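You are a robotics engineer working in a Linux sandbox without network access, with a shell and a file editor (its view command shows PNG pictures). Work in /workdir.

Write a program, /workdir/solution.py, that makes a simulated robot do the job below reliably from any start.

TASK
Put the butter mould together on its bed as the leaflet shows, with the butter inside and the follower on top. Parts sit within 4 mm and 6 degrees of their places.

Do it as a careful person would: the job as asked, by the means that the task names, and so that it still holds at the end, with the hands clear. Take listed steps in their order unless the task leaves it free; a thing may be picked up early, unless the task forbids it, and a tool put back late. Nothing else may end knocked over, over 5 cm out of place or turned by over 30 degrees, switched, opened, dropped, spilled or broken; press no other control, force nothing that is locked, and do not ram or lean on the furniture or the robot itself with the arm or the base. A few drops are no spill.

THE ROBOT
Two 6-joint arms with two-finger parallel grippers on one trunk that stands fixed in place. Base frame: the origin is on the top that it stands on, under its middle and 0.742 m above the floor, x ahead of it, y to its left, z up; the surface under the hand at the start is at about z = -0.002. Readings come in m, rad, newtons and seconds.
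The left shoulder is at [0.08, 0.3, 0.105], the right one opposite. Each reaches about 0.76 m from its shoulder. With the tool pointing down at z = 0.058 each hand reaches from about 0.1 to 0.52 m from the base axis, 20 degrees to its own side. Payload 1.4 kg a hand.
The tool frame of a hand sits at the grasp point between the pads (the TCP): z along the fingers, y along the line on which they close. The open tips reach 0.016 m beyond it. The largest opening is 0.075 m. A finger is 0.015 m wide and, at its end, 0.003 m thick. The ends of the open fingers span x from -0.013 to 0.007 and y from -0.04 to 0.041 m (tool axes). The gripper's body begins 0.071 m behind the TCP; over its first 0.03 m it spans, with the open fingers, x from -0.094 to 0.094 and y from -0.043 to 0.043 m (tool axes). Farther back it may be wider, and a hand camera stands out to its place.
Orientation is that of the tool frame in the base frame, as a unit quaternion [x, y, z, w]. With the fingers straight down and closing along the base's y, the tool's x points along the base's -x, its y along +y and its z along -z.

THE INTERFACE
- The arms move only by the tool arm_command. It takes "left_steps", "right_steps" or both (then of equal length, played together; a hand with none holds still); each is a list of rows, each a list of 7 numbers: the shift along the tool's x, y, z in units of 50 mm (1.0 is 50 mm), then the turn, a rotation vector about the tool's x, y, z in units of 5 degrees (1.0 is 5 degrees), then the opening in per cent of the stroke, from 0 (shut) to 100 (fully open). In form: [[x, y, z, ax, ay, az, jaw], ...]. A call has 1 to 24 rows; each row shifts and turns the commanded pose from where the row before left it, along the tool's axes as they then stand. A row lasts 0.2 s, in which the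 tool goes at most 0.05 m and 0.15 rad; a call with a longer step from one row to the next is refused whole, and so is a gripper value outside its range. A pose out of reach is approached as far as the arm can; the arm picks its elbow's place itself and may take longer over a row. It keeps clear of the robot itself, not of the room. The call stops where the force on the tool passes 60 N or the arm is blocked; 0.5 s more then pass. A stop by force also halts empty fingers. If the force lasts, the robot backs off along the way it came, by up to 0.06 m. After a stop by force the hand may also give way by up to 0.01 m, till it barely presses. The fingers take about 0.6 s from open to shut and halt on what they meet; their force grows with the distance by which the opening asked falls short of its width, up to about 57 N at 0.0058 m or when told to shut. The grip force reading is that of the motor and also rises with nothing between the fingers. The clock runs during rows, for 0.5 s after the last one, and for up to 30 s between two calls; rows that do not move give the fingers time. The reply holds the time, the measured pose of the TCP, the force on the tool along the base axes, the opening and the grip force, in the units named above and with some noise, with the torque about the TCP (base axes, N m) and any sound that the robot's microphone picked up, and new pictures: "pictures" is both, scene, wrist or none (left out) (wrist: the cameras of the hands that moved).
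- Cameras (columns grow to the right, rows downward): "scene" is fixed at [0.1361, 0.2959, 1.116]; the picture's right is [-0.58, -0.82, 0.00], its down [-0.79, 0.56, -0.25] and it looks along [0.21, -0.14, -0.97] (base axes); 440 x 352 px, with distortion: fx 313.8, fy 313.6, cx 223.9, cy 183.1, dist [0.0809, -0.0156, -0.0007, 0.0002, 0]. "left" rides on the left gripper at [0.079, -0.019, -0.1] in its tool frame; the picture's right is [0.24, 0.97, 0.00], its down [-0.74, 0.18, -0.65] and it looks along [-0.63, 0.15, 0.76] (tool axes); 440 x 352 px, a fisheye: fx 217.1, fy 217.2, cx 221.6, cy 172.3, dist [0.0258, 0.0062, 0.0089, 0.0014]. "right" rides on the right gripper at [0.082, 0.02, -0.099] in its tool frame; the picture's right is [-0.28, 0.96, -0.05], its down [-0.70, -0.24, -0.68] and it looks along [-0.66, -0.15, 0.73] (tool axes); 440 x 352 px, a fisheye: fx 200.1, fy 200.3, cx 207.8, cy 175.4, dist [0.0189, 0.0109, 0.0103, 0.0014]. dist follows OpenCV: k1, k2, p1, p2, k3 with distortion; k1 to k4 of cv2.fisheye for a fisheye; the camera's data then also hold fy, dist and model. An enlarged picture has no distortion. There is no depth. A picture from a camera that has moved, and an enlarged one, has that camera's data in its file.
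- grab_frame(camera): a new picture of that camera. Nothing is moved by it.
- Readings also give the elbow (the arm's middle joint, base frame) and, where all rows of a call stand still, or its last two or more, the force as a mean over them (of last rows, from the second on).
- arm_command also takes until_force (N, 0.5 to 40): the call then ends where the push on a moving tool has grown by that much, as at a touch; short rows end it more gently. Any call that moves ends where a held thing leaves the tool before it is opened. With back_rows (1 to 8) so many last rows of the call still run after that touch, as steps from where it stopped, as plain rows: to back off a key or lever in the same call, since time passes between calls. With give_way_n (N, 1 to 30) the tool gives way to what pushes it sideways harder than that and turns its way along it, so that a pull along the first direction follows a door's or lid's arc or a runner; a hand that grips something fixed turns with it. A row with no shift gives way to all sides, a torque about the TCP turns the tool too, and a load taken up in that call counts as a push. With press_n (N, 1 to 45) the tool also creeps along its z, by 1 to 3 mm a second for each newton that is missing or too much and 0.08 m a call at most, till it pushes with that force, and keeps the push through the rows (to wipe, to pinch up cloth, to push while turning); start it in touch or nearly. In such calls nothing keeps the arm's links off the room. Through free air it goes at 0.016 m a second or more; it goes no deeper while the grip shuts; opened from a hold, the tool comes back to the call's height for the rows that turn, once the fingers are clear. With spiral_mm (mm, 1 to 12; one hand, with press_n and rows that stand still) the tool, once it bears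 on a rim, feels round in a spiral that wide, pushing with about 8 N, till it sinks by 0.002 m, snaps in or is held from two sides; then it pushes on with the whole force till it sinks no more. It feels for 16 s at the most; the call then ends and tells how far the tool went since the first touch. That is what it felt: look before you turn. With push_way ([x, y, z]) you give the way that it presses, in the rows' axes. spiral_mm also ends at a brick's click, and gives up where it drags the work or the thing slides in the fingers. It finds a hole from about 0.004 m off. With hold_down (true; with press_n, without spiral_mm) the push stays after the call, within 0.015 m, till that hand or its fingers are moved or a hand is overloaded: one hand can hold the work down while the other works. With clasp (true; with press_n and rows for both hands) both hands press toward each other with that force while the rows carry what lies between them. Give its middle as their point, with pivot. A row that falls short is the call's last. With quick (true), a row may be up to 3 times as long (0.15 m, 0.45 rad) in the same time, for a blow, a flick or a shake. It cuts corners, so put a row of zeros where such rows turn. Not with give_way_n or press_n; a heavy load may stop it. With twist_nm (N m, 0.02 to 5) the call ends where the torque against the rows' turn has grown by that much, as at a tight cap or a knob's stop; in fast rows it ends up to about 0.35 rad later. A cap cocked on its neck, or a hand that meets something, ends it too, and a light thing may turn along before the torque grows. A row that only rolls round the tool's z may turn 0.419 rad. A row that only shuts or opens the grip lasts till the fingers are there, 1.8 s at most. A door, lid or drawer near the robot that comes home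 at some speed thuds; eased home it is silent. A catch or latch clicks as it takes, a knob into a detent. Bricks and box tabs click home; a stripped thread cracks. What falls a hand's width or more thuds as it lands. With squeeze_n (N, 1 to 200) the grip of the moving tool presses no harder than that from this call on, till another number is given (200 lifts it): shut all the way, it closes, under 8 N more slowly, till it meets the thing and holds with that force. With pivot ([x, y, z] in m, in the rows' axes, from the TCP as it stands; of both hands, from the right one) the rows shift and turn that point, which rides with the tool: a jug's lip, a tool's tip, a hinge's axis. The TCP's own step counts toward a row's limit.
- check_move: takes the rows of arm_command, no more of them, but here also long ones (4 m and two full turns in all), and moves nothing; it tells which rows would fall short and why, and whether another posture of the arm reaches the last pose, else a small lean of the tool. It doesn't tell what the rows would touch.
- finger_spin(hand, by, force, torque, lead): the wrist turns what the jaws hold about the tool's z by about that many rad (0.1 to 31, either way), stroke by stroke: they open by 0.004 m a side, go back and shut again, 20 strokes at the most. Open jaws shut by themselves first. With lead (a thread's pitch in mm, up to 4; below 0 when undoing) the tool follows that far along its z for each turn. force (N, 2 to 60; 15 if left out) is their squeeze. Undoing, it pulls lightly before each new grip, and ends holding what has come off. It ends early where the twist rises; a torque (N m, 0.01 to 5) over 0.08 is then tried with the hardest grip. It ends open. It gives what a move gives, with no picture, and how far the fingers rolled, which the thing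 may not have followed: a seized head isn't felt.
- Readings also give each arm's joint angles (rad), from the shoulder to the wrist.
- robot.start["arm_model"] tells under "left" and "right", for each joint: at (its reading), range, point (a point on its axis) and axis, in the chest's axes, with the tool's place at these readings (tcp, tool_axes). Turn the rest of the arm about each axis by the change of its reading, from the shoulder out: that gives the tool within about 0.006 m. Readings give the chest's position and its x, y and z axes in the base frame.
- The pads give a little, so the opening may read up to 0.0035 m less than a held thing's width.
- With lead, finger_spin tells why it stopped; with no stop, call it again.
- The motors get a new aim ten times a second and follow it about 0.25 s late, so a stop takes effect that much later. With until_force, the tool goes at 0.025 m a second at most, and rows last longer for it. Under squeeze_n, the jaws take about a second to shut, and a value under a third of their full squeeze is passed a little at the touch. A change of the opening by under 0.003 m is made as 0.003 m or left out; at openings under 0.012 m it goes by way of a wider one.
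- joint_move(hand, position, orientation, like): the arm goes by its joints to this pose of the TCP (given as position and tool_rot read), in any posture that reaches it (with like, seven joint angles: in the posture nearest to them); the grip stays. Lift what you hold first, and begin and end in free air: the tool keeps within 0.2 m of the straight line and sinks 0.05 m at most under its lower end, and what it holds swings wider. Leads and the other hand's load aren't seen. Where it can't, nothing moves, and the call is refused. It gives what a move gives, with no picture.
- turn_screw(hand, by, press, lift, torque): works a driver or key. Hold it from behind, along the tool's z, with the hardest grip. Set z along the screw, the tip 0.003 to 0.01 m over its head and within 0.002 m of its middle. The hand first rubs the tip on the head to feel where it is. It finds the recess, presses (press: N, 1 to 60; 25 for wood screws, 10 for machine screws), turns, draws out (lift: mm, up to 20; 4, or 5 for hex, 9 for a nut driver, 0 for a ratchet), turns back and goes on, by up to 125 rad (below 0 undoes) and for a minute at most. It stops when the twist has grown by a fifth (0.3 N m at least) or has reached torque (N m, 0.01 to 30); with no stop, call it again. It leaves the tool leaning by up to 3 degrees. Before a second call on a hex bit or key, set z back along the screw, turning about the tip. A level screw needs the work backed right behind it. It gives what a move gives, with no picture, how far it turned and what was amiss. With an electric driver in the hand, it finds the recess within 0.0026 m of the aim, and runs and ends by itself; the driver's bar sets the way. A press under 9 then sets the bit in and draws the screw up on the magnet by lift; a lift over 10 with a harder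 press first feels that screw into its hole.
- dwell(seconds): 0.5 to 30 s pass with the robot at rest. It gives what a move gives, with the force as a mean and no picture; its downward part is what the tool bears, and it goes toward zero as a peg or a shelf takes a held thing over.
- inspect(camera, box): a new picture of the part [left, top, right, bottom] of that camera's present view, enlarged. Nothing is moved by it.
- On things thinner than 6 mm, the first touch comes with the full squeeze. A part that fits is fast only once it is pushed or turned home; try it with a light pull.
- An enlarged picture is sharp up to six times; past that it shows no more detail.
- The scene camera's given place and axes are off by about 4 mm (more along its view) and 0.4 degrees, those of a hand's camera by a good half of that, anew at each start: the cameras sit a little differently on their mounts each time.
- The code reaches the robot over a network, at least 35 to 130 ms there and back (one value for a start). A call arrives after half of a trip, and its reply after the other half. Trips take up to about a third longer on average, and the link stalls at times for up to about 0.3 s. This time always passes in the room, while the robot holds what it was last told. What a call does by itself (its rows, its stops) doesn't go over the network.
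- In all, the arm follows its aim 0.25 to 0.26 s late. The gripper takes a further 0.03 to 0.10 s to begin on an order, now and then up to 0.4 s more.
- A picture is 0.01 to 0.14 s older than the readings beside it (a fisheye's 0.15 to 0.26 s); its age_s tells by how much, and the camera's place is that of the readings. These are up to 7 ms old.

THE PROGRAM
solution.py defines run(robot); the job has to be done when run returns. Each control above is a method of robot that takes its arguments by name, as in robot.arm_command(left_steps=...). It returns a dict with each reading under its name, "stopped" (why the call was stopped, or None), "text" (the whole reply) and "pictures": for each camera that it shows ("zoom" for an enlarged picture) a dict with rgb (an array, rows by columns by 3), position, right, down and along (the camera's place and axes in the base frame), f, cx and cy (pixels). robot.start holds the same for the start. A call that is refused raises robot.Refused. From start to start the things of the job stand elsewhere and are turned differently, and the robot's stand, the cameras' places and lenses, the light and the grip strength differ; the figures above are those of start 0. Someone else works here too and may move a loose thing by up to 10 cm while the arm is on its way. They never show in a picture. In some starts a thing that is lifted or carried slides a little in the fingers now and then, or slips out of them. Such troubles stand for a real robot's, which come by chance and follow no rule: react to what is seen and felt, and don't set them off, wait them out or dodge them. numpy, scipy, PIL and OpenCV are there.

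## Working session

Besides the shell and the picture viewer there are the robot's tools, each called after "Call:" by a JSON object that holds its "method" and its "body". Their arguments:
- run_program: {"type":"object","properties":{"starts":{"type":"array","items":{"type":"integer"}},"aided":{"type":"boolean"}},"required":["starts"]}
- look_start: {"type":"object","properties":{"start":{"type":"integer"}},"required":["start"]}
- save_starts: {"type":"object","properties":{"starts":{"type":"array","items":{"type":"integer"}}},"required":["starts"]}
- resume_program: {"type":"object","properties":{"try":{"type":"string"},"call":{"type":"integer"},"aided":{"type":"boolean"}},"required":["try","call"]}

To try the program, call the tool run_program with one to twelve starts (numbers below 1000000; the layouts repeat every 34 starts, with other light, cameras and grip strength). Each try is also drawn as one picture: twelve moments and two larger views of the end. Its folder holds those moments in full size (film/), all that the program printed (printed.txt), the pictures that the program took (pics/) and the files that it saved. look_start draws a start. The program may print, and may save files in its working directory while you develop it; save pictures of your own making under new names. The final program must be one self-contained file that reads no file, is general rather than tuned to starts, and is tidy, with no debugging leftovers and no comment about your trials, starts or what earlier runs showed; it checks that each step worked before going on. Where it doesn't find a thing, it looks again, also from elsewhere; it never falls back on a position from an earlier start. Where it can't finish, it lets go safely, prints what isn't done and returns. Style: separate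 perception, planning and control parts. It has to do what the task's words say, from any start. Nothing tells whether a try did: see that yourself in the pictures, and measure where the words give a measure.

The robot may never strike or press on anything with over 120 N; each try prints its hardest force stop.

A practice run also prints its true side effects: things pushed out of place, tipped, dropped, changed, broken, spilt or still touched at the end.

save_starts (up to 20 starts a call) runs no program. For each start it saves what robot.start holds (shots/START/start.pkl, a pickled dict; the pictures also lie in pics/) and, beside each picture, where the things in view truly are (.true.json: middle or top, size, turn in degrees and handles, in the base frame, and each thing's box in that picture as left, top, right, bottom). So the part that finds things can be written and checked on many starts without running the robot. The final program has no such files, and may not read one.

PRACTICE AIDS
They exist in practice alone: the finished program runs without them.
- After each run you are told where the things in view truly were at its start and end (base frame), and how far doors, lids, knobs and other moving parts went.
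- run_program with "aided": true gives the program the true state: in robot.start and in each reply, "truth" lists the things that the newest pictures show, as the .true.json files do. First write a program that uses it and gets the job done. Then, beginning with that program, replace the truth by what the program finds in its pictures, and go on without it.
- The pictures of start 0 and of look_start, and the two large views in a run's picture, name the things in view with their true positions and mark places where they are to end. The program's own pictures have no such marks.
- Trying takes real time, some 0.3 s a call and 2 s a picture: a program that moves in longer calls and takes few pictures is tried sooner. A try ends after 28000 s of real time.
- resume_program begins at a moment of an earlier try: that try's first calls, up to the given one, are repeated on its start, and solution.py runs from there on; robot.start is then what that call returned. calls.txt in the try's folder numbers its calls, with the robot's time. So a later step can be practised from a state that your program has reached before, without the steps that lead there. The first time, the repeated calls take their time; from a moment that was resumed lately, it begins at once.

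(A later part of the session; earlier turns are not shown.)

```bash
cd /workdir && cat src/f_scene.py
```

```text
class Stance(Frame):
    """The true tool pose of an arm at one reading, with the camera and the solids that ride on it."""

    def __init__(self, limb, read, opening):
        super().__init__()
        self.limb, self.read, self.opening, self.load = limb, read, opening, limb.load
        self.expect()
        figure = limb.figure
        self.camera = Frame(figure.mount, self)
        links = inverse(self.local) @ figure.link_poses(figure.kin.solve(self.local))
        self.solids = [Body("robot", shape, shift(y=sign * opening / 2), self) for sign, shape in figure.gloves.items()]
        self.solids += [Body("robot", shape, where, self) for shape, where in zip([figure.PALM, *figure.LINKS], [None, *links])]
        self.bracket = [Body("robot", figure.CAMERA, None, self.camera), Body("robot", figure.stalk, None, self)]

    def expect(self):
        error, self.doubt = self.limb.calibration.error(self.read, self.load)
        self.local = nudged(self.read, error)


class Limb:
    """What is known of one arm."""

    def __init__(self, hand, start):
        self.hand, self.held, self.load, self.width, self.stance = hand, None, 0.0, 0.0, None
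        self.figure = Figure(hand, inverse(self.reading(start)) @ Picture.placed(start["pictures"][hand]))
        self.kin, self.calibration = self.figure.kin, Calibration(self.figure.kin)
        self.setbacks = []      # the postures in which steps have failed
        self.update(start)

    def reading(self, reply):
        return pose(Rotation.from_quat(reply[self.hand + "_tool_rot"]).as_matrix(), reply[self.hand + "_position"])

    def update(self, reply):
        read, opening, old = self.reading(reply), reply[self.hand + "_grip_width"], self.stance
        if not old or abs(opening - old.opening) > MM or norm(twist_between(old.read, read) * (1, 1, 1, 0.07, 0.07, 0.07)) > 0.4 * MM:
            self.stance = Stance(self, read, opening)
        if self.held:
            self.held.parent = self.stance

    @property
    def tool(self):
        return self.stance.local

    @property
    def posture(self):
        return self.kin.solve(self.tool)

    @property
    def cargo(self):
        """Points of the held part in the tool's frame."""
        return apply(self.held.local, dots(self.held.shape)) if self.held else None

    def take(self, part):
        part.attach(self.stance)
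        self.held, self.load, self.width = part, Kit.MASSES[part.kind] * (part.shape.mm / MM) ** 3, self.stance.opening

    def still_holds(self):
        return self.stance.opening > max(0.35 * self.width, 2.5 * MM)

    def let_go(self):
        if self.held:
            self.held.attach(None)
        self.held, self.load = None, 0.0

    def reading_for(self, tool):
        """What the motors will read when the tool is truly at this pose."""
        read = tool
        for _ in range(3):
            read = tool @ inverse(nudged(np.eye(4), self.calibration.error(read, self.load)[0]))
        return read


class Cameras:
    """Takes pictures and gives each its place."""

    def __init__(self, robot, limbs):
        self.robot, self.limbs, self.stand = robot, limbs, robot_stand()
        self.fixed = Frame(Picture.placed(robot.start["pictures"]["scene"]))
        self.fixed.doubt = spread((3, 3, 6), 0.35)
        self.lenses = {name: Picture(data, None) for name, data in robot.start["pictures"].items()}

    def frame(self, name):
        return self.fixed if name == "scene" else self.limbs[name].stance.camera

    def solids(self, name):
        return self.stand + [solid for limb in self.limbs.values()
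                             for solid in limb.stance.solids + limb.stance.bracket * (limb.hand != name)]

    def lens(self, name):
        """A picture that serves to tell where things would show."""
        self.lenses[name].frame = self.frame(name)
        return self.lenses[name]

    def whole(self, name):
        return Picture(self.robot.grab_frame(camera=name)["pictures"][name], self.frame(name), self.solids(name))

    def part(self, name, low, high):
        size = self.lenses[name].size
        box = [int(v) for v in (*np.clip(low, 0, size - 30), *np.clip(high, 30, size))]
        try:
            return Picture(self.robot.inspect(camera=name, box=box)["pictures"]["zoom"], self.frame(name), self.solids(name))
        except self.robot.Refused:
            debug("REFUSED", name, box)
            return self.whole(name)

    def close_up(self, name, points):
        pixels = self.lens(name).project(points)
        middle, half = (pixels.min(0) + pixels.max(0)) / 2, np.clip(np.ptp(pixels, axis=0) / 2 + 8, 32, 110)
        return self.part(name, middle - half, middle + half)

    def close_ups(self, points):
        """A close-up from each camera that has some of the points in sight."""
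        pictures = []
        for name in self.lenses:
            lens = self.lens(name)
            shown = lens.shows(lens.project(points))
            if (shown & (cast(self.solids(name), lens.eye, points - lens.eye)[0] < 1)).mean() > 0.15:
                pictures.append(self.close_up(name, points[shown]))
        return pictures

    def mosaic(self, name, points, zoom=3):
        """The whole view, enlarged, and pieced together from sharp parts where it shows the points."""
        data = self.robot.grab_frame(camera=name)["pictures"][name]
        lens, rgb = self.lens(name), cv2.resize(data["rgb"], None, fx=zoom, fy=zoom, interpolation=cv2.INTER_CUBIC)
        pixels = lens.project(points)
        pixels = np.vstack([pixels[lens.shows(pixels)], lens.middle])
        low, high = np.maximum(pixels.min(0) - 8, 0), np.minimum(pixels.max(0) + 8, lens.size)
        counts = np.ceil((high - low) * zoom / lens.size).astype(int)
        for cell in np.ndindex(*counts):
            a, b = (np.rint(low + (high - low) * (np.array(cell) + k) / counts).astype(int) for k in (0, 1))
            if ((pixels >= a) & (pixels < b)).all(1).sum() < 4:
                continue
            tile = self.part(name, a - 3, b + 3)
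            grid = np.stack(np.meshgrid(np.arange(a[0], b[0]), np.arange(a[1], b[1])), -1)
            source = cv2.resize(tile.project(lens.eye + lens.rays(grid)), None, fx=zoom, fy=zoom)
            blurred, sharp = rgb[a[1] * zoom:b[1] * zoom, a[0] * zoom:b[0] * zoom], sample(tile.rgb, source)
            good = tile.shows(source) & np.kron(lens.shows(grid), np.ones((zoom, zoom), bool))
            if good.any():
                blurred[good] = np.clip(sharp[good] * (blurred[good].mean(0) / (sharp[good].mean(0) + 0.01)), 0, 255)
        larger = {key: data[key] * zoom for key in ("f", "fy", "cx", "cy") if key in data}
        return Picture(dict(data, rgb=rgb, **larger), self.frame(name), self.solids(name))

    def measure_mount(self, name):
        """Finds a hand camera's true place from where it sees its own fingers."""
        stance, figure = self.limbs[name].stance, self.limbs[name].figure
        fingers = [Body("finger", shape, shift(y=sign * stance.opening / 2), stance) for sign, shape in figure.fingers.items()]
        picture = self.close_up(name, np.concatenate([apply(finger.world, finger.shape.corners) for finger in fingers]))
        picture.robot = []
        fit = Fit([picture], fingers, [], {stance.camera: spread((1.5, 1.5, 3), 0.12)}).search().refine()
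        if fit.support()[0] < 0.35:
            fit.undo()
        figure.mount = stance.camera.local


def level_doubt(body, shifts, turns):
    """The covariance of a body's pose from deviations of its middle along and about the world's axes."""
    into = carry(inverse(body.world) @ shift(*body.centre))
    return into @ spread(shifts, turns) @ into.T


def area(centre, radius, level):
    """A grid of points on and above a round patch of the table."""
    steps = np.linspace(-radius, radius, 27)
    return np.array([(centre[0] + x, centre[1] + y, level + z)
                     for x in steps for y in steps for z in (0, 0.06) if np.hypot(x, y) <= radius])


class Scene:
    """Where everything is. The world frame is the base frame, pinned to the bolted-down bed."""

    WORK_MIDDLE, WORK_RADIUS = np.array([0.33, 0.0]), 0.62
    CELL = 0.01
    LOOSE = ("butter", "follower", "block", "bar", "bar", "pin", "pin")

    def __init__(self, cameras):
        self.cameras, self.level = cameras, -0.004
        self.kit, self.bed, self.holder, self.bodies = Kit(1.0), None, None, []
        self.cells = np.stack(np.meshgrid(np.arange(-10, 90), np.arange(-70, 70)), -1) * self.CELL
        self.bare = np.zeros(self.cells.shape[:2], np.float32)
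        self.interest = np.zeros(self.bare.shape)       # how likely it is that something missing lies there
        self.region = np.zeros(self.bare.shape)         # the same before any look
        self.lost, self.random = [], np.random.default_rng(0)

    def of_kind(self, kind):
        return [body for body in self.bodies if body.kind == kind]

    def top_view(self, picture, centre=WORK_MIDDLE, radius=WORK_RADIUS):
        return TopView(picture, self.level, np.maximum(centre[:2] - radius, (-0.12, -1)), centre[:2] + radius)

    def is_bare(self, points):
        """Tells for each point whether a camera has seen the bare table under it."""
        return sample(self.bare, (points[..., :2] - self.cells[0, 0]) / self.CELL) > 0.6

    def sight_bed(self, picture):
        """The pose, as seen in one picture, of a bed of standard size."""
        bed, best = self.kit.body("bed"), (0.3, None, None)
        for _, guess in self.top_view(picture).guesses([bed], [], 4):
            for degrees in (0, 180):
                bed.local = guess @ self.kit.at(degrees=degrees)
                sight = np.append(apply(inverse(bed.local), picture.eye), (0, 0, 0)) * 0.045
                fit = Fit([picture], [bed], [], {bed: spread(6, (2, 2, 4)) + np.outer(sight, sight)})
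                support, count = fit.search(1000).search().refine().support()
                if count > 150 and support > best[0]:
                    best = support, bed.local, fit.covariance(bed)
        return best

    def find_bed(self, pictures):
        """Finds the bed's place and the kit's size, and by the bed the cameras' true places."""
        sights = [(picture, *self.sight_bed(picture)) for picture in pictures]
        sights = sorted([sight for sight in sights if sight[2] is not None], key=lambda sight: -sight[1])
        if not sights:
            return False
        first = sights[0][2]
        sights = [sight for sight in sights if norm(twist_between(first, sight[2]) * (5, 5, 0, 5, 5, 5)) < 1]

        def placed(values):
            return shift(*values[:2], values[2] + 22 * MM * values[4]) @ turn(z=values[3])

        def scaled(picture, seen, scale):
            return pose(seen[:3, :3], picture.eye + scale * (seen[:3, 3] - picture.eye))

        def misfit(values):
            out = [(values[2] - self.level) / 0.005, (values[4] - 1) / 0.05]
            for picture, _, seen, doubt in sights:
                mover = picture.frame.lineage()[-1]
                into = carry(inverse(seen) @ mover.world)
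                root = np.linalg.cholesky(into @ mover.doubt @ into.T + 4 * doubt)
                out += list(np.linalg.solve(root, twist_between(placed(values), scaled(picture, seen, values[4]))))
            return out

        values = optimize.least_squares(misfit, [*first[:2, 3], self.level, heading(first), 1.0], loss="soft_l1", f_scale=2).x
        self.level, self.kit = values[2], Kit(values[4])
        self.bed = self.kit.body("bed", placed(values))
        self.bodies.append(self.bed)
        away = (self.cells - values[:2]) @ self.bed.local[:2, :2] - (0, 0.04)
        self.interest, self.region = (np.exp(-((away / size) ** 4).sum(-1)) for size in ((0.48, 0.3), (0.55, 0.36)))
        for picture, _, seen, _ in sights:
            self.register(picture, self.bed.local @ inverse(scaled(picture, seen, values[4])) @ picture.frame.lineage()[-1].local)
        return True

    def register(self, picture, guess=None):
        """Corrects a camera's place by the things whose places are known."""
        mover = picture.frame.lineage()[-1]
        if isinstance(mover, Stance):
            mover.expect()
        fit = Fit([picture], self.marks(), self.bodies, {mover: mover.doubt})
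        if guess is None:
            fit.search(1500).search()
        else:
            mover.local = guess
        support, count = fit.resume().refine().support()
        if support < 0.25 or count < 60:
            fit.undo()
            return False
        self.trust(fit, mover)
        return True

    def marks(self):
        return [body for body in self.bodies if body.kind != "leaflet" and not isinstance(body.parent, Stance)]

    @staticmethod
    def trust(fit, mover):
        mover.doubt = fit.covariance(mover)
        if isinstance(mover, Stance):
            mover.limb.calibration.learn(mover.read, mover.load, mover.local, mover.doubt)

    def find_holder(self, pictures):
        holder = self.kit.body("holder")
        boards = [self.kit.body(kind, where, holder) for kind, where in self.kit.in_holder()]
        guesses = [(*guess, [picture]) for picture in pictures
                   for guess in self.top_view(picture, self.bed.centre, 0.55).guesses([holder] + boards, self.bodies, 8)]
        if self.weigh([holder] + boards, [guess[1:] for guess in guesses if guess[0] > 0.3], pictures):
            self.holder = holder
            for board in boards:
                board.attach(None)
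                board.doubt = spread((2, 1.5, 1), (1, 0.5, 1))

    def find_leaflet(self, pictures):
        """Breeds places, headings and sizes of the card till it is white inside and not white around."""
        across, along = np.array([-40, -14, -5, 5, 14, 40, 110]), np.linspace(-0.9, 0.9, 7)
        spots = [(sign * (210 - d), 153 + 153 * t, d) for sign in (-1, 1) for d in across for t in along]
        spots += [(210 * t, 153 + sign * (153 - d), d) for sign in (-1, 1) for d in across for t in along]
        x, up, inside = np.array(spots).T
        points = np.column_stack([x, np.where(up > 0, 0.5, 1) * up, 0.866 * np.maximum(up, 0)]) * MM
        maps = []
        for picture in pictures:
            small = picture.reduced(3)
            coarse = np.stack(np.meshgrid(*(np.arange(1.5, n, 4) for n in small.size)), -1)
            free = cast(small.robot + self.bodies, small.eye, small.rays(coarse.reshape(-1, 2)))[2] < 0
            free = cv2.resize(np.float32(free).reshape(coarse.shape[:2]), tuple(small.size)) * small.valid
            white = (tint(small.rgb) - picture.table) @ (1, -0.8, 0)
            white = np.tanh(4 * white / np.clip(np.percentile(white, 98), 0.25, 0.7) - 2)
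            maps.append((small, np.float32(white * free)))

        def scores(trials):
            turned = np.einsum("nij,pj->npi", axis_turns(2, trials[:, 2]), points) * trials[:, 3, None, None]
            placed = turned + np.column_stack([trials[:, :2], np.full(len(trials), self.level)])[:, None]
            whites = sum(sample(white, small.project(placed)) for small, white in maps)
            return whites @ np.where(inside > 0, 1, -0.7) / len(points) - 3 * (trials[:, 3] - 1) ** 2

        random = np.random.default_rng(0)
        middle = np.array([*self.bed.centre[:2], heading(self.bed.local), 1.0])
        trials = middle + random.uniform(-1, 1, (4000, 4)) * (0.75, 0.75, 0.7, 0.07)
        for width in np.geomspace(1.2, 0.05, 20):
            trials = trials[np.argsort(-scores(trials))[:30]]
            steps = random.normal(size=(450, 4)) * (0.04, 0.04, 0.15, 0.04) * width
            trials = np.vstack([trials, np.repeat(trials, 15, 0) + steps])
        x, y, angle, scale = trials[0]
        debug("found", "leaflet", scores(trials[:1]), scale)
        if scores(trials[:1])[0] > 0.15:
            self.bodies.append(leaflet(scale, shift(x, y, self.level) @ turn(z=angle)))

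    def evidence(self, picture, group, doubt):
        """Fits a group to one picture and tells how much speaks for it there, or against it if below zero."""
        support, count = Fit([picture], group, self.bodies, {group[0]: doubt}).search().refine().support()
        colour, share = colour_match(picture, group[0], self.bodies + group[1:])
        debug("ev", support, count, colour, share)
        return (support + colour - 0.8 - 2 * max(0.27 - support, 0)) * min(count / 60, 1) * share

    def weigh(self, group, guesses, pictures):
        """Tries poses of group[0], on which the others ride, and adds them to the scene if one is borne out.

        Each guess comes with the pictures to which it is fitted first.
        """
        body, best, tried = group[0], (0.1, None, None), []
        tilt = dict(holder=1, pin=8).get(body.kind, 4)
        for guess, sources in guesses:
            body.local = guess
            doubt = level_doubt(body, (5, 5, tilt / 2), (tilt, tilt, 7))
            support, count = Fit(sources, group, self.bodies, {body: doubt}).search().refine().support()
            where, worth = body.local, 0
            if support < 0.15 or any(norm(twist_between(old, where) * (20, 20, 20, 1, 1, 1)) < 0.05 for old in tried):
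                continue
            tried.append(where)
            for picture in pictures:
                worth += max(self.evidence(picture, group, doubt / len(sources)), -0.3)
                body.local = where
            debug("seek", body.kind, support, count, worth, body.centre / MM)
            if worth > 0.1 and worth + support > best[0]:
                best = worth + support, where, doubt
        if best[1] is None:
            return False
        debug("found", body.kind, best[0])
        body.local, body.doubt = best[1], best[2] / 2
        self.bodies += group
        return True

    def seek(self, kind, clues):
        """Looks all over for one thing, and most of all round the place where one like it was lost."""
        body, random = self.kit.body(kind), self.random
        before = [old for old in self.lost if old.kind == kind]
        cells = random.choice(self.cells.reshape(-1, 2), 100000, p=(self.region / self.region.sum()).ravel())
        places = np.vstack([old.centre[:2] + random.normal(size=(8000, 2)) * 0.055 for old in before[-1:]] + [cells])
        places += random.uniform(-0.005, 0.005, places.shape)
        relief, rests = Relief(self.marks() + self.cameras.stand[:3], self.level), self.kit.rests(kind, bool(before))
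        for clue in clues:
            clue.tune(body.shape, clue.lens.eye[2] - self.level - 0.05)
        found = dragnet(body.shape, rests[:1] * 2 + rests, clues, relief, places[bool(before) | (relief.under(places) < self.level + MM)], random)
        debug("net", kind, *["%.2f" % score + fmt(apply(where, body.shape.centre) / MM) for score, where in found[:4]])
        guesses = [where for score, where in found if score > max(0.5 * found[0][0], 0.25)]
        if before:
            known = [old.local for old in before] + [self.bed.local @ seat for seat in self.kit.seats().get(kind, [])]
            guesses += [where for where in known if all(norm(apply(where, body.shape.centre) - other.centre) > 0.01 for other in self.bodies)]
        pictures = [clue.picture for clue in clues]
        if self.weigh([body], [(guess, pictures) for guess in guesses], pictures) and before:
            self.lost.remove(min(before, key=lambda old: norm(old.centre - body.centre)))

    def lose(self, body):
        """Forgets where a thing is; it will be sought first round its last place."""
        debug("LOST", body.kind, body.world)
        self.bodies.remove(body)
        self.lost.append(body)
        self.interest += 5 * np.exp(-(norm(self.cells - body.centre[:2]) / 0.14) ** 2)

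    def blind_spots(self):
        """Points of the table on which something missing may lie, and weights that tell how likely that is."""
        points = np.pad(self.cells.reshape(-1, 2), ((0, 0), (0, 1)), constant_values=self.level + 0.008)
        weights = self.interest * (gaps_between(self.bodies + self.cameras.stand, points) > 0).reshape(self.bare.shape)
        weights = (weights ** 2 / (ndimage.uniform_filter(weights, 9) + 1e-9)).ravel()
        chosen, counts = np.unique(np.searchsorted(np.cumsum(weights), np.arange(0.5, 200) / 200 * weights.sum()), return_counts=True)
        return points[chosen], counts.astype(float)

    def note(self, view):
        """Keeps track of where the table has been seen, and how closely."""
        points, picture = np.pad(self.cells, ((0, 0), (0, 0), (0, 1)), constant_values=self.level + 0.008), view.picture
        bare, rays = view.bare(self.cells), points - view.eye
        hidden = cast(self.bodies + picture.robot, view.eye, rays.reshape(-1, 3))[0].reshape(bare.shape) > 1
        closeness = np.minimum(0.3 / norm(rays), 1) ** 2 * picture.shows(picture.project(points))
        self.interest *= 1 - np.maximum(0.7 * bare ** 3, np.where(hidden, 0.25, 0.8) * closeness)
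        self.bare = np.maximum(self.bare, bare)

    def missing(self):
        found = [body.kind for body in self.bodies]
        wanted = ("bed", "holder", "leaflet") + ("side", "side", "end", "end") * bool(self.holder) + self.LOOSE
        return [kind for i, kind in enumerate(wanted) if wanted[:i + 1].count(kind) > found.count(kind)]

    def survey(self, pictures):
        """Looks in the pictures for all that has not been found yet."""
        if not self.bed and not self.find_bed(pictures):
            return
        placed = [picture for picture in pictures if self.register(picture)]
        if not self.holder:
            self.find_holder(placed)
            placed = [picture for picture in pictures if picture in placed or self.register(picture)]
        placed = [picture for picture in pictures if picture in placed or np.trace(picture.frame.lineage()[-1].doubt) < 1e-3]
        views = [self.top_view(picture, self.bed.centre, 0.55) for picture in placed]
        if "leaflet" in self.missing() and placed:
            self.find_leaflet(placed)
        sought = [kind for kind in self.missing() if kind in Kit.MASSES and placed]
        clues = [Clues(picture, self.bodies) for picture in placed if sought]
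        for kind in sought:
            self.seek(kind, clues)
        for view in views:
            self.note(view)

    def balance(self, picture):
        """Finds the table's tint in a picture."""
        pixels = np.stack(np.meshgrid(*(np.linspace(0, n, 30) for n in picture.size)), -1).reshape(-1, 2)
        pixels = pixels[picture.shows(pixels)]
        near = norm(picture.on_level(pixels, self.level) - self.bed.centre) < 0.55
        pixels = pixels[near & (cast(self.bodies + picture.robot, picture.eye, picture.rays(pixels))[2] < 0)]
        picture.table = TopView.commonest(tint(sample(picture.smooth, pixels)))
        return picture

    def locate(self, body, limb, doubt, site=None):
        """Measures a thing, lying or held, against the hand and a site; False if it is not about there."""
        points = body.shape.corners + np.sign(body.shape.corners - body.shape.centre) * 6 * MM
        points = np.concatenate([apply(where, points) for where in (body.world, site) if where is not None])
        pictures = [self.balance(self.cameras.whole(limb.hand))] + self.cameras.close_ups(points)
        debug_save("look", (self, body, limb, doubt, pictures), self.kit)
        found = self.measure(body, limb, doubt, pictures)
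        if found and body.kind == "side" and site is None:
            self.face(body, pictures)
        return found

    def measure(self, body, limb, doubt, pictures):
        stance, wide, held = limb.stance, pictures[0], body is limb.held
        stance.expect()
        marks = sorted([mark for mark in self.marks() if mark is not body],
                       key=lambda mark: norm(mark.centre - body.centre) - mark.shape.radius)
        marks = [mark for mark in marks if wide.shows(wide.project(apply(mark.world, mark.shape.corners))).any()][:7]
        free = {picture.frame.lineage()[-1]: picture.frame.lineage()[-1].doubt + spread(0.3, 0.02) for picture in pictures}
        free.update({mark: mark.doubt for mark in marks if mark is not self.bed})
        free.update({stance: stance.doubt, body: doubt})
        fit = Fit(pictures, [body] + marks, self.bodies, free)
        if marks or not held:
            Fit([wide], marks + [body] * (not held), self.bodies, {stance: 2 * stance.doubt}).search().refine((2.0,))
        Fit(pictures, [body], self.bodies, {body: doubt}).search(800).search()
        fit.resume().refine((3.0, 2.0, 1.0))
        strays = [mark for mark in marks if mark is not self.bed and fit.support(mark)[0] < 0.24 and fit.support(mark)[1] > 50]
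        debug("marks", *["%s:%.2f/%d" % (m.kind[:3], *fit.support(m)) for m in marks])
        if strays:
            fit.bodies = [other for other in fit.bodies if other not in strays]
            fit.refine((3.0, 1.0))
        support, count = fit.support(body)
        colour, share = colour_match(wide, body, [other for other in self.bodies if other is not body])
        debug("look", body.kind, "held" * held, len(pictures), support, count, colour, share, "all", fit.support()[0], "body", md(twist_between(fit.first[fit.frames.index(body)], body.local)), "hand", md(twist_between(fit.first[fit.frames.index(stance)], stance.local)))
        if count < 25 or support + 0.5 * share * min(colour - 0.2, 0) < 0.23:
            fit.undo()
            return False
        for frame, first in zip(fit.frames, fit.first):
            if frame is stance or frame is body.parent:
                self.trust(fit, frame)
            elif frame is body or frame in fit.bodies and fit.support(frame)[1] > 80:
                frame.doubt, frame.misses = fit.covariance(frame) + level_doubt(frame, 0.4, 0.2), 0
            else:
                frame.local = first
        for mark in strays:
            self.follow(mark, pictures)
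        return True

    def follow(self, mark, pictures):
        """Finds a thing again that has shifted a little, or else counts it as missed."""
        fit = Fit(pictures, [mark], self.bodies, {mark: level_doubt(mark, (8, 8, 1), (1, 1, 6))}).search(800).search().refine()
        support, count = fit.support()
        debug("follow", mark.kind, support, count, md(twist_between(fit.first[0], mark.local)))
        if support > 0.38 and count > 80:
            mark.doubt, mark.misses = level_doubt(mark, 2, 1), 0
        else:
            fit.undo()
            mark.misses += 1

    def face(self, side, pictures):
        """Settles which way round a long side is; only its housings and mortises tell."""
        first, options = side.local, []
        for flip in self.kit.flips("side"):
            side.local = first @ flip
            support, count = Fit(pictures, [side], self.bodies, {side: level_doubt(side, 1, 0.5)}).refine().support()
            if not options or support > 0.35:
                options.append(((support - 0.2) * count * (0.95 if options else 1), side.local if options else first))
        debug("face", [option[0] for option in options])
        side.local = max(options, key=lambda option: option[0])[1]
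```

```bash
cd /workdir && cat src/h_route.py
```

```text
APPROACH = 0.05         # from how far back along the fingers a hand comes in
FINGER_GAP = 0.004      # the least room between an open finger and the part
PAD = shift(0.001, 0, -0.008)


def grips(kit, kind, figure, need=0):
    """Ways to hold a part: tool poses in its frame, the widths between the pads, and costs.

    Each fan of grips is given by the middle of the pads, the closing axis, the width along that, the usual
    direction of the fingers, the degrees that they may swing either way about the axis, and a cost.
    A need of 1 adds awkward grips for parts that lie far off or hemmed in, and 2 those for overturned parts.
    """
    x, y, z = np.eye(3)
    knob = [np.array([np.sin(a), np.cos(a), 0]) for a in np.arange(6) * np.pi / 6]
    fans = {
        "side": [((along, 0, 44), y, 16, -z, 70, abs(along) / 80) for along in (0, -25, 25)],
        "end": [((along, 0, 41), y, 12, -z, 60, abs(along) / 60) for along in (0, -8, 8)],
        "bar": [((-1, 0, 12), y, 26, -z, 60, 0), ((-5, 0, 14), y, 26, -z, 60, 0.2), ((36, 0, 10), y, 18, -z, 50, 0.8),
                ((0, 0, 23), x, 24, -z, 60, 0.8)],
        "pin": [((0, 0, 0), y, 18, -z, 120, 0)],
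        "butter": [((0, 0, height), y, 53, -z, 40, cost) for height, cost in ((36, 0), (40, 0.1), (43, 0.4))],
        "follower": [((0, 0, 45), axis, 30, -z, 60, 0) for axis in knob],
        "block": [((along, 0, 0), axis, width, -x, 130, along / 50) for along in (0, 20) for axis, width in ((y, 44), (z, 32))],
    }[kind] + (need > 0) * {
        "side": [((along, 0, 48), y, 16, -z, 70, 1.5) for along in (-55, 55)],
        "end": [((along, 0, 43), y, 12, -z, 70, 1) for along in (-18, 18)],
        "bar": [((along, 0, 10), y, 18, -z, 60, 1.2) for along in (60, 85)],
        "pin": [((0, 0, -22), z, 60, x, 0, 2), ((0, 0, -24), y, 7, x, 40, 2)],
        "butter": [((along, 0, 28), y, 53, -z, 70, 0.8 + along / 10) for along in (0, 10, 20)],
        "follower": [((0, 0, 45), axis, 30, -z, 120, 1) for axis in knob],
    }.get(kind, []) + (need > 1) * {
        "side": [((along, 0, 33), z, 66, y, 170, (along / 45) ** 2) for along in (0, -30, 30, -72, 72)]
                + [((along, 0, 20), y, 16, z, 60, abs(along) / 40) for along in (0, -55, 55)]
                + [((sign * 85, 0, 33), y, 16, -sign * x, 80, 3) for sign in (-1, 1)],
        "end": [((along, 0, 29), z, 58, y, 170, 0) for along in (0, 12, 24)] + [((22, 0, 29), y, 12, -x, 60, 0), ((0, 0, 12), x, 68.4, y, 60, 1)],
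        "bar": [((along, 0, 6), axis, width, usual, 170, 0) for along in (40, 70, 100) for axis, width, usual in ((y, 18, z), (z, 12, y))]
               + [((0, 0, 11), y, 26, z, 120, 0), ((0, 0, 12), z, 24, y, 170, 0)],
        "pin": [((0, 0, -38), y, 7, x + z, 50, 0)],
        "butter": [((along, 0, 23), axis, width, -x, 130, along / 10) for along in (0, 20) for axis, width in ((y, 53), (z, 46))],
        "follower": [((along, 0, 7), y, 55.8, z, 170, along / 40) for along in (0, 30)] + [((36, 0, 9), z, 18, -x, 120, 1)],
    }.get(kind, [])
    if need and kind in ("side", "end", "butter"):       # a shallow pinch, askew to the faces, reaches farthest
        width, top = np.ptp(kit.shapes[kind].blocks[0, 1:], axis=1) / kit.mm
        for skew in np.array([-19, -10, 10, 19] + [-27, 27] * (kind == "side")) * DEG:
            depth, tilted = 12 if kind == "butter" else 9, turn(x=skew)[:3, :3]
            middle = (top - depth - width / 2 * np.tan(abs(skew))) * z + 8 * tilted[:, 2]
            fans.append((middle, tilted[:, 1], width / np.cos(skew) + depth * np.sin(abs(skew)), -tilted[:, 2], 40, 1.5 + 18 * skew ** 2))
    found = []
    for middle, axis, width, usual, swing, cost in fans:
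        balls = figure.hand_balls(width * kit.mm + 0.014)
        for degrees, flip in itertools.product(range(-swing, swing + 1, 5 if kind == "pin" else 10), (1, -1)):
            along, closing = apply(turn(*axis * degrees * DEG), unit(usual)), flip * axis
            grip = pose(np.column_stack([np.cross(closing, along), closing, along]), np.multiply(middle, kit.mm)) @ PAD
            grip = grip @ shift(z=-0.002 if kind == "pin" else -0.003 * (axis is z))
            gaps = gaps_to(kit.shapes[kind].blocks, apply(grip, balls[:, :3])) - balls[:, 3]
            twin = flip < 0 and kind == "pin" and axis is y
            if not twin and width * kit.mm < WIDEST - 0.003 and (gaps > np.where(balls[:, 2] < -0.07, 0.004, -0.004)).all():
                found.append((grip, width * kit.mm, cost))
    return found


def pokes(part, point, way, figure):
    """Ways to push a part with shut fingers near a point of it, in the form that grips() gives."""
    balls, found, level = figure.hand_balls(0.0), [], pose(part.local[:3, :3].T, point)
    for tilt, side, roll in itertools.product((0, 15, 30, 45, 58), range(0, 360, 30), range(0, 360, 45)):
        tool = level @ turn(z=side * DEG) @ turn(y=np.pi - tilt * DEG) @ turn(z=(roll - side) * DEG) @ shift(-0.002, 0, -0.013)
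        for back in np.arange(0, 0.012, 0.0005) if tilt or not side else ():
            poke = shift(*(-back * way)) @ tool
            gaps = gaps_to(part.shape.blocks, apply(poke, balls[:, :3])) - balls[:, 3]
            if gaps.min() > 0:
                found += [(poke, 0.0, 100 * back)] * bool(balls[gaps < 0.004, 2].min(initial=0) > -0.03)
                break
    return found


class Spot:
    """A place for a part. The track leads from a pose in free air to the one at which it is let go."""

    def __init__(self, track, cost=0.0):
        self.track, self.cost = np.array(track), cost


def from_above(where, cost=0.0):
    return Spot([shift(z=0.04) @ where, shift(z=0.008) @ where, where], cost)


def corner_first(kit, half, depth, short, press, roll, pitch, sx, sy):
    """Into a tight recess: one corner dips in, finds the recess's corner, and the part is righted."""
    corner = kit.at(sx * half[0], sy * half[1])
    steps = [(-3, -3.2, depth + 18, 1, 1), (-3, -3.2, depth + 4, 1, 1), (-3, -3.2, depth - 2.3, 1, 1), (2, -3.2, depth - 2.3, 1, 1),
             (2, -2, depth - 2.3, 1, 0), (0.5, press, depth - 2.6, 1, 0), (0, press, depth - 5.5, 0.8, 0),
             (0, press / 2, depth - 7, 0, 0), (0, 0.4, short, 0, 0)]
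    return [corner @ kit.at(sx * x, sy * y, z) @ turn(-sy * roll * a * DEG, sx * pitch * b * DEG) @ inverse(corner)
            for x, y, z, a, b in steps]


def ways_in(kit, kind, seat, start=130):
    """The spots by which a part can go into its seat; a bar may start fewer mm out, if it is part way in."""
    if kind in ("side", "end", "follower"):
        sizes = dict(side=((105, 8), 8, 0, 3, 14, 1.5), end=((34.2, 6), 58, 1, 2, 14, 4), follower=((50.4, 27.9), 12, 2, 1.5, 4, 2.5))[kind]
        ways = [(corner_first(kit, *sizes, sx, sy), 0.3 * (kind == "side" and sy > 0)) for sx in (-1, 1) for sy in (-1, 1)]
    elif kind == "bar":
        mouth = kit.at(20, 0, 7)
        ways = [([mouth @ turn(y=slope * share * DEG) @ inverse(mouth) @ kit.at(-min(out, start), 0, 1.2)
                  for out, share in ((130, 1), (120, 1), (95, 1), (max(short, 48), 0), (short, 0))], cost + slope / 8)
                for short, cost in ((0, 0), (16, 0.8), (30, 1.0), (62, 5))
                for slope in ((0, 5) if start > 120 else (0,)) if short < max(start - 15, 1)]
    elif kind == "pin":
        mouth = kit.at(z=-14)
        ways = [([mouth @ turn(x=-1.5 * DEG * (out > 0)) @ inverse(mouth) @ kit.at(z=out) for out in (64, 49, 34, short)], cost)
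                for short, cost in ((0, 0), (10, 0.3), (20, 0.7), (28, 1.2))]
    else:
        ways = [([kit.at(z=out) for out in (76, 63, 50, short)], (short - 20) / 15) for short in (20, 24, 28, 32, 36)]
    return [Spot(seat @ np.array(track), cost) for track, cost in ways]


class Leg:
    """One carry or push: the arm, its grip in the part's frame, the width of that, and where the part goes.

    If the other hand is to take the part there, in the air, the relay is the leg of that hand.
    """

    def __init__(self, part, limb, grip, width, spot, cost, relay=None):
        self.part, self.limb, self.grip, self.width, self.spot, self.cost, self.relay = part, limb, grip, width, spot, cost, relay

    def postures(self, track):
        tools = track[[0, -1, -1]] @ self.grip
        tools[-1] = tools[-1] @ shift(z=-APPROACH)
        return list(self.limb.kin.solve(tools))


class Router:
    """Finds the best way to bring a part to one of some spots, setting it down on the way if need be."""

    LEG_COST, UNCHECKED = 2.5, 0.25

    def __init__(self, scene, part, ways, whim=0):
        """A whim above zero shuffles the costs, so that a route that has failed is not taken again."""
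        self.scene, self.part, self.limbs = scene, part, list(scene.cameras.limbs.values())
        self.random, self.whim = np.random.default_rng(whim), min(whim, 3) / 2
        self.rooms = [Room(scene, limb, part) for limb in self.limbs]
        self.holder = next((limb for limb in self.limbs if limb.held is part), None)
        if self.holder:
            ways.append((inverse(part.local), self.holder.stance.opening, np.inf))
        self.grips, self.widths, self.grip_costs = (np.array(column) for column in zip(*ways))
        self.grip_costs = self.grip_costs + self.whim * self.random.random(len(ways))
        self.turns = scene.kit.symmetries(part.kind) if self.widths.any() else np.eye(4)[None]

    def costs(self, track, exact):
        """For each arm, like turn of the part and grip, the cost of leading the part along the track."""
        tools = track[:, None, None] @ self.turns[:, None] @ self.grips
        out = np.full((2,) + tools.shape[1:3], np.inf)
        usable = np.nonzero(tools[-1, :, :, 2, 2] < -0.3)
        tools = np.concatenate([tools[:, usable[0], usable[1]], tools[-1:, usable[0], usable[1]] @ shift(z=-APPROACH)])
        for room, costs in zip(self.rooms, out):
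            q = room.limb.kin.solve(tools)
            margin = room.margin(q).min(0)
            cost = 1.5 * shortfall(margin, 0.25) + 0.7 * np.arccos(np.minimum(-tools[-1, :, 2, 2], 1)) ** 2
            cost += sum(1.5 * np.exp(-(norm(q - posture).min(0) / 0.3) ** 2) for posture in room.limb.setbacks)
            cost[(margin < (0.0 if self.holder else 0.04)) | (np.ptp(q, axis=0).max(1, initial=0) > 1.3)] = np.inf
            for width in np.unique(self.widths) if exact else ():
                some = np.flatnonzero(np.isfinite(cost) & (self.widths[usable[1]] == width))
                if len(some):
                    cost[some] += self.crowding(room, q[:, some], width)
            costs[usable] = cost
        return out

    @staticmethod
    def crowding(room, q, width):
        shut = room.clearance(q[:-2:2].reshape(-1, 6), width)[0].reshape(-1, q.shape[1])
        gap, out = (values.reshape(2, -1) for values in room.clearance(q[-2:].reshape(-1, 6), min(width + 2 * FINGER_GAP, WIDEST)))
        close, loose = np.minimum(shut.min(0), gap[0]), np.minimum(shut[0], gap[1])
        cost = 3 * shortfall(close, 0.007) + 1.5 * shortfall(loose, 0.016) + out.max(0)
        return np.where((close > -0.005) & (loose > 0), cost, np.inf)

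    def pick_ups(self, source):
        """The costs of coming to hold the part; source is the track out of where it lies."""
        if not self.holder:
            return self.costs(source, True) + self.grip_costs
        costs = np.full((2, len(self.turns), len(self.grips)), np.inf)
        costs[self.limbs.index(self.holder), 0, -1] = 0
        return costs

    def best(self, source, goals, direct=True):
        """The first leg of the cheapest route, or None."""
        first = self.pick_ups(source)
        if not goals or np.isinf(first).all():
            return None
        leg = self.search(first, goals, [])
        if not direct and (not leg or leg.cost > first.min() + self.LEG_COST + 1):
            rest = self.scene.kit.rests(self.part.kind)[0]
            leg = self.search(first, goals, rest_spots(self.scene, self.part, rest, self.random)) or leg
        return leg

    def search(self, first, goals, rests):
        spots = [Spot(spot.track, spot.cost + self.whim * self.random.random()) for spot in goals + rests]
        checked = {}
        table = np.array([self.costs(spot.track, False).min(1).ravel() + spot.cost for spot in spots])
        table[len(goals):] += self.UNCHECKED
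        for _ in range(150):
            route, cost = self.cheapest(first.min(1).ravel(), table, len(goals))
            if not np.isfinite(cost):
                return None
            if all(i in checked for _, i in route):
                (arm, grip), i = divmod(route[0][0], len(self.grips)), route[0][1]
                taken, put = (self.turns[costs[arm, :, grip].argmin()] for costs in (first, checked[i]))
                spot = Spot(spots[i].track @ put @ inverse(taken))
                debug("route", self.part.kind, cost, len(spots), len(checked), [(*divmod(g, len(self.grips)), i) for g, i in route])
                return Leg(self.part, self.limbs[arm], taken @ self.grips[grip], self.widths[grip], spot, cost)
            for i in {i for _, i in route} - set(checked):
                checked[i] = self.costs(spots[i].track, True)
                table[i] = checked[i].min(1).ravel() + spots[i].cost + self.obstruction(spots[i])
        return None

    def obstruction(self, spot):
        """A cost for loose things in the part's own way."""
        points = np.concatenate([apply(where, dots(self.part.shape, 0.015)) for where in spot.track])
        loose = [body for body in self.rooms[0].bodies if norm((body.centre - self.scene.bed.centre)[:2]) > 0.115]
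        return 3 * shortfall(gaps_between(loose, points).min(), 0.005)

    def cheapest(self, holding, table, goals):
        """The cheapest chain of (arm and grip, spot) that ends on one of the first spots, and its cost."""
        chains, best = [[] for _ in holding], ([], np.inf)
        for _ in range(4):
            totals = holding + table
            holds, arrivals = totals.argmin(1), totals.min(1)
            goal = arrivals[:goals].argmin()
            if arrivals[goal] < best[1]:
                best = chains[holds[goal]] + [(holds[goal], goal)], arrivals[goal]
            if len(table) == goals:
                break
            onward = arrivals[goals:, None] + table[goals:] + np.tile(self.grip_costs, 2) + self.LEG_COST
            chains = [chains[holds[i]] + [(holds[i], i)] for i in onward.argmin(0) + goals]
            holding = onward.min(0)
        return best


class Relay:
    """Plans how an overturned part is picked up and passed to the other hand, which takes it from its top."""

    COST = 5.0

    def __init__(self, scene, part, figure, whim):
        self.scene, self.part, self.figure = scene, part, figure
        self.giver, self.taker = (Router(scene, part, grips(scene.kit, part.kind, figure, need), whim) for need in (2, 1))
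        self.takes = (self.taker.turns[:, None] @ self.taker.grips).reshape(-1, 4, 4)
        self.widths = np.tile(self.taker.widths, len(self.taker.turns))
        self.take_costs = self.taker.grip_costs + 1.5 * slants(scene.kit, part.kind, self.taker.grips) ** 4
        self.take_costs[np.abs(self.taker.grips[:, 2, 1]) > 0.01] = np.inf

    @staticmethod
    def crowding(apart, radii, others):
        """A cost from the distances between two sets of balls; the larger they are, the more room they need."""
        gap = (apart - 1.35 * (radii[:, None] + others)).min((-2, -1))
        return np.where(gap > 0.002, 3 * shortfall(gap, 0.02), np.inf)

    def pair_costs(self, grip):
        """For one grip of the giving hand, the cost of having the other hand at each of its own."""
        mine, costs = self.figure.hand_balls(self.giver.widths[grip] + 0.008), np.zeros(len(self.takes))
        for width in np.unique(self.widths):
            balls, takes = self.figure.hand_balls(min(width + 0.016, WIDEST)), self.takes[self.widths == width]
            centres = balls[:, :3] @ takes[:, :3, :3].swapaxes(1, 2) + takes[:, None, :3, 3]
            apart = cdist(centres.reshape(-1, 3), apply(self.giver.grips[grip], mine[:, :3]))
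            costs[self.widths == width] = self.crowding(apart.reshape(len(takes), len(balls), -1), balls[:, 3], mine[:, 3])
        return costs

    def meeting_places(self):
        """Poses of the part between the arms, with costs: it is best held low, free and not over the bed."""
        random, points, bodies = self.giver.random, dots(self.part.shape), self.giver.rooms[0].bodies
        for rotation in Rotation.random(500, random).as_matrix():
            middle = random.uniform((0.2, -0.14, 0.08), (0.46, 0.14, 0.2))
            where = pose(rotation, middle) @ shift(*-self.part.shape.centre)
            gap = min(gaps_between(bodies, apply(where, points)).min(), apply(where, points)[:, 2].min())
            if gap > 0.04:
                yield where, 8 * middle[2] + 1.5 * shortfall(gaps_between([self.scene.bed], middle[None] * (1, 1, 0))[0], 0.08)

    def best(self, source):
        first = self.giver.pick_ups(source)
        picks = first.min(1)
        some = np.argsort(picks.min(0))[:min(40, np.isfinite(picks.min(0)).sum())]
        pairs, options, legs = np.array([self.pair_costs(grip) for grip in some]), [], []
        for where, cost in self.meeting_places() if len(some) else ():
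            gives = (self.giver.costs(where[None], False)[:, 0] + picks)[:, some]
            takes = (self.taker.costs(where[None], False) + self.take_costs)[::-1].reshape(2, 1, -1)
            totals = gives[:, :, None] + pairs + takes + cost
            options.append((totals.min(), where, *np.unravel_index(totals.argmin(), totals.shape)))
        for cost, where, arm, grip, take in sorted(options, key=lambda option: option[0])[:30]:
            grip, rooms = some[grip], self.giver.rooms[::1 - 2 * arm]
            holds = (self.giver.grips[grip], self.giver.widths[grip]), (self.takes[take], self.widths[take])
            postures = [room.limb.kin.solve(where @ tool)[None] for room, (tool, _) in zip(rooms, holds)]
            (mine, radii), (theirs, others) = (room.balls(q, width) for room, q, (_, width) in zip(rooms, postures, holds))
            cost += self.crowding(cdist(mine[0], theirs[0]), radii, others) + self.COST
            cost += sum(10 * shortfall(gap[0], 0.03) + out[0] for gap, out in (room.clearance(q, WIDEST) for room, q in zip(rooms, postures)))
            taken = self.giver.turns[first[arm, :, grip].argmin()]
            spot, leg = Spot([where @ inverse(taken)] * 2), None
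            for room, (tool, width) in zip(rooms[::-1], holds[::-1]):
                leg = Leg(self.part, room.limb, taken @ tool, width, spot, cost, leg)
            legs += [leg] * bool(np.isfinite(cost))
        return min(legs, key=lambda leg: leg.cost, default=None)


def slants(kit, kind, tools):
    """For tool poses in a part's frame, how far from straight down they point when the part rests as usual."""
    ups = (kit.rests(kind)[0] @ kit.symmetries(kind))[:, 2, :3]
    return np.arccos(np.clip(-tools[..., :3, 2] @ ups.T, -1, 1).max(-1))


def rest_spots(scene, part, rest, random):
    """Free places on the table, in many headings, for a part that rests in the given way."""
    room, spots = Room(scene, scene.cameras.limbs["left"], part), []
    cells = scene.cells[::3, ::3].reshape(-1, 2)
    cells = random.permutation(np.pad(cells[room.outside(cells) < -0.02], ((0, 0), (0, 1)), constant_values=scene.level))
    cells = cells[(gaps_between(room.bodies, cells) > 0.015) & scene.is_bare(cells)]
    for degrees in range(0, 360, 15) if len(cells) else ():
        turned = turn(z=degrees * DEG) @ rest
        points = cells[:, None] + apply(turned, dots(part.shape))
        gap = gaps_between(room.bodies, points.reshape(-1, 3)).reshape(len(cells), -1).min(1)
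        free = np.flatnonzero((gap > 0.012) & (scene.is_bare(points).mean(1) > 0.9) & (room.outside(points).max(1) < 0.02))
        spots += [from_above(shift(*cells[i]) @ turned, shortfall(gap[i], 0.04)) for i in np.roll(free, degrees)[:24]]
    return spots


class Mould:
    """Tells how far the parts, as they were last seen, are in their seats."""

    def __init__(self, scene):
        self.scene = scene

    def seats(self, kind):
        return [self.scene.bed.local @ seat for seat in self.scene.kit.seats().get(kind, [])]

    def offset(self, part, seat):
        """The shift of a part's middle from its seat, in the seat's axes, and the angle between them."""
        turns = inverse(seat) @ part.world @ self.scene.kit.symmetries(part.kind)
        return apply(inverse(seat), part.centre) - part.shape.centre, lean(turns[0]) if part.kind == "pin" else norm(rotvec(turns)).min()

    def sits(self, part):
        play = (0.6, 0.6, 1) if part.kind == "butter" else 1
        return part.parent is None and any(norm(away * play) < 3.2 * MM and angle < 5 * DEG
                                           for away, angle in (self.offset(part, seat) for seat in self.seats(part.kind)))

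    def entered(self, part):
        """The seat that a part is some way into and how far it is still out, or None and None."""
        way, depth = ((-1, 0, 0), 112) if part.kind == "bar" else (UP, dict(side=8, pin=42, follower=12).get(part.kind, 56))
        for seat in self.seats(part.kind):
            away, angle = self.offset(part, seat)
            if angle < 16 * DEG and -5 * MM < away @ way < depth * self.scene.kit.mm and norm(np.cross(away, way)) < 9 * MM:
                return seat, away @ way
        return None, None

    def free_seats(self, part):
        """The seats for a part that no other has entered."""
        taken = [self.entered(other)[0] for other in self.scene.of_kind(part.kind) if other is not part]
        return [seat for seat in self.seats(part.kind) if not any(np.array_equal(seat, other) for other in taken)]

    def ways_in(self, part):
        kit, (seat, out) = self.scene.kit, self.entered(part)
        if part.kind == "bar" and seat is not None:
            return ways_in(kit, "bar", seat, out / kit.mm)
        return [spot for seat in self.free_seats(part) for spot in ways_in(kit, part.kind, seat)]

    def way_out(self, part):
        """The track by which a part comes free of where it is; a bar that is part way in stays there."""
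        if part.kind == "pin" and abs(part.world[2, 2]) < 0.95:
            part.local = part.local @ turn(z=wrap(24 * np.arctan2(part.world[2, 1], part.world[2, 0])) / 24)
        seat, out = self.entered(part)
        if seat is None:
            return np.array([shift(z=0.035) @ part.world, part.world])
        rise = 0 if part.kind == "bar" else self.ways_in(part)[0].track[0, 2, 3] - seat[2, 3] - out
        return np.array([shift(z=rise) @ part.world, part.world])

    def undone(self):
        return [kind for kind in self.scene.kit.seats() if sum(map(self.sits, self.scene.of_kind(kind))) < len(self.seats(kind))]


class Planner:
    """Chooses the next carry or push."""

    DEAR = 8.0      # a route that costs more is worth improving by other means

    def __init__(self, scene):
        self.scene, self.mould, self.whim = scene, Mould(scene), 0
        self.figure = scene.cameras.limbs["left"].figure

    def carry(self, part, goals, direct=False):
        """The first leg toward one of the goals; awkward means are weighed only where the plain ones do badly."""
        source, leg = self.mould.way_out(part), None
        for need in (0, 1):
            if not leg or leg.cost > self.DEAR - 1:
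                router = Router(self.scene, part, grips(self.scene.kit, part.kind, self.figure, need), self.whim)
                leg = self.cheapest([leg, router.best(source, goals, direct)])
        if not direct and (not leg or leg.cost > self.DEAR + 3) and self.overturned(part):
            leg = self.cheapest([leg, Relay(self.scene, part, self.figure, self.whim).best(source)])
        return leg

    def overturned(self, part):
        """Tells whether a part lies, or is held, so that it cannot well be set down in the usual way."""
        down, limit = (np.eye(4), 60 * DEG) if part.parent else (turn(x=np.pi), 35 * DEG)
        return bool(slants(self.scene.kit, part.kind, inverse(part.local) @ down) > limit)

    @staticmethod
    def cheapest(legs):
        return min(filter(None, legs), key=lambda leg: leg.cost, default=None)

    def push(self, part, point, way, track):
        """A leg that pushes a part, at one of its points and along one of its axes, through the poses of a track."""
        track = np.array([part.local @ shift(*(-0.008 * way))] * 2 + list(track))
        ways = pokes(part, point, way, self.figure)
        return Router(self.scene, part, ways, self.whim).best(track[:2], [Spot(track)]) if ways else None

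    def push_home(self, part):
        seat, out = self.mould.entered(part)
        way = np.array([1.0, 0, 0]) if part.kind == "bar" else -UP * np.sign(part.local[2, 2])
        block = min(part.shape.blocks, key=lambda block: (way @ block).min())
        reach = out + (0 if part.kind in ("butter", "follower") else 2.5 * MM)
        track = [shift(*(seat[:3, 0] if part.kind == "bar" else -UP) * reach * share) @ part.local for share in (0.5, 1)]
        return self.push(part, block.mean(1) - way * np.ptp(block, axis=1) / 2, way, track)

    def free_spots(self, part, away_from=(), rest=None):
        """Places on the table for a thing, by default the same way up as it is now."""
        if rest is None:
            rest = pose(part.world[:3, :3])
            rest = shift(*-apply(rest, part.shape.centre)[:2], -apply(rest, part.shape.corners)[:, 2].min()) @ rest
        spots = rest_spots(self.scene, part, rest, np.random.default_rng(self.whim))
        for spot, place in itertools.product(spots, away_from):
            spot.cost += 40 * shortfall(norm(spot.track[-1, :2, 3] - place[:2]), 0.2)
        return spots

    def clearing(self, part, goals, cost):
        """A loose thing that is much in the way of a part's route, and spots for it; or None."""
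        scene, mould = self.scene, self.mould
        places = [part.centre] + [apply(seat, (-0.09, 0, 0)) for seat in mould.seats("bar") if "bar" in mould.undone()]
        loose = [body for body in scene.bodies if body.kind in scene.LOOSE and body is not part and mould.entered(body)[0] is None]
        near = np.array([part.centre] + [goal.track[0, :3, 3] for goal in goals])
        for other in sorted(loose, key=lambda body: gaps_between([body], near).min())[:3]:
            scene.bodies.remove(other)
            leg = self.carry(part, goals) if gaps_between([other], near).min() < 0.13 else None
            scene.bodies.append(other)
            if leg and leg.cost + 4 < cost:
                spots = self.free_spots(other, places)
                first = self.carry(other, spots, True)
                if first and first.cost + leg.cost + 4 * (1 + (other.kind == "block")) < cost:
                    return first, spots
        return None

    def shove(self, part, cost):
        """A push along the table after which a part is much easier to pick up; or None."""
        router, found = Router(self.scene, part, grips(self.scene.kit, part.kind, self.figure, 1 + self.overturned(part))), []
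        room, points = router.rooms[0], dots(part.shape, 0.012)

        def pick_up(where):
            return router.pick_ups(np.array([shift(z=0.035) @ where, where])).min()

        def crowded(track):
            return np.sum(np.maximum(0.002 - gaps_between(room.bodies, np.concatenate([apply(where, points) for where in track])), 0))

        worst = min(pick_up(part.local), cost) - 3
        inertia = 0.7 * (norm((apply(part.local, points) - part.centre)[:, :2]) ** 2).mean()
        ways = [way for way in np.vstack([np.eye(3), -np.eye(3)]) if abs(part.local[2, :3] @ way) < 0.5 and worst > 0]
        for block, way, aside, length in itertools.product(part.shape.blocks, ways, (0, -0.38, 0.38), (0.02, 0.045)):
            point = block.mean(1) + (aside * np.cross(part.local[2, :3], way) - way / 2) * np.ptp(block, axis=1)
            lever, force = apply(part.local, point) - part.centre, unit(part.local[:3, :3] @ way * (1, 1, 0))
            spin = np.cross(lever, force)[2] / inertia + 1e-3
            hub = shift(*(part.centre + np.cross(UP, force) / spin))
            angle = length * spin / (1 + inertia * spin ** 2)
            track = [hub @ turn(z=angle * share) @ inverse(hub) @ part.local for share in (0.25, 0.5, 0.75, 1)]
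            if abs(angle) < 0.8 and crowded(track) < 2 * crowded([part.local]) + 0.002 and pick_up(track[-1]) < worst:
                found.append((pick_up(track[-1]) + abs(angle), point, way, track))
        legs = []
        for after, point, way, track in sorted(found, key=lambda option: option[0])[:8]:
            leg = self.push(part, point, way, track)
            if leg and leg.cost + after < worst + 2:
                leg.cost += after
                legs.append(leg)
        return self.cheapest(legs)
```

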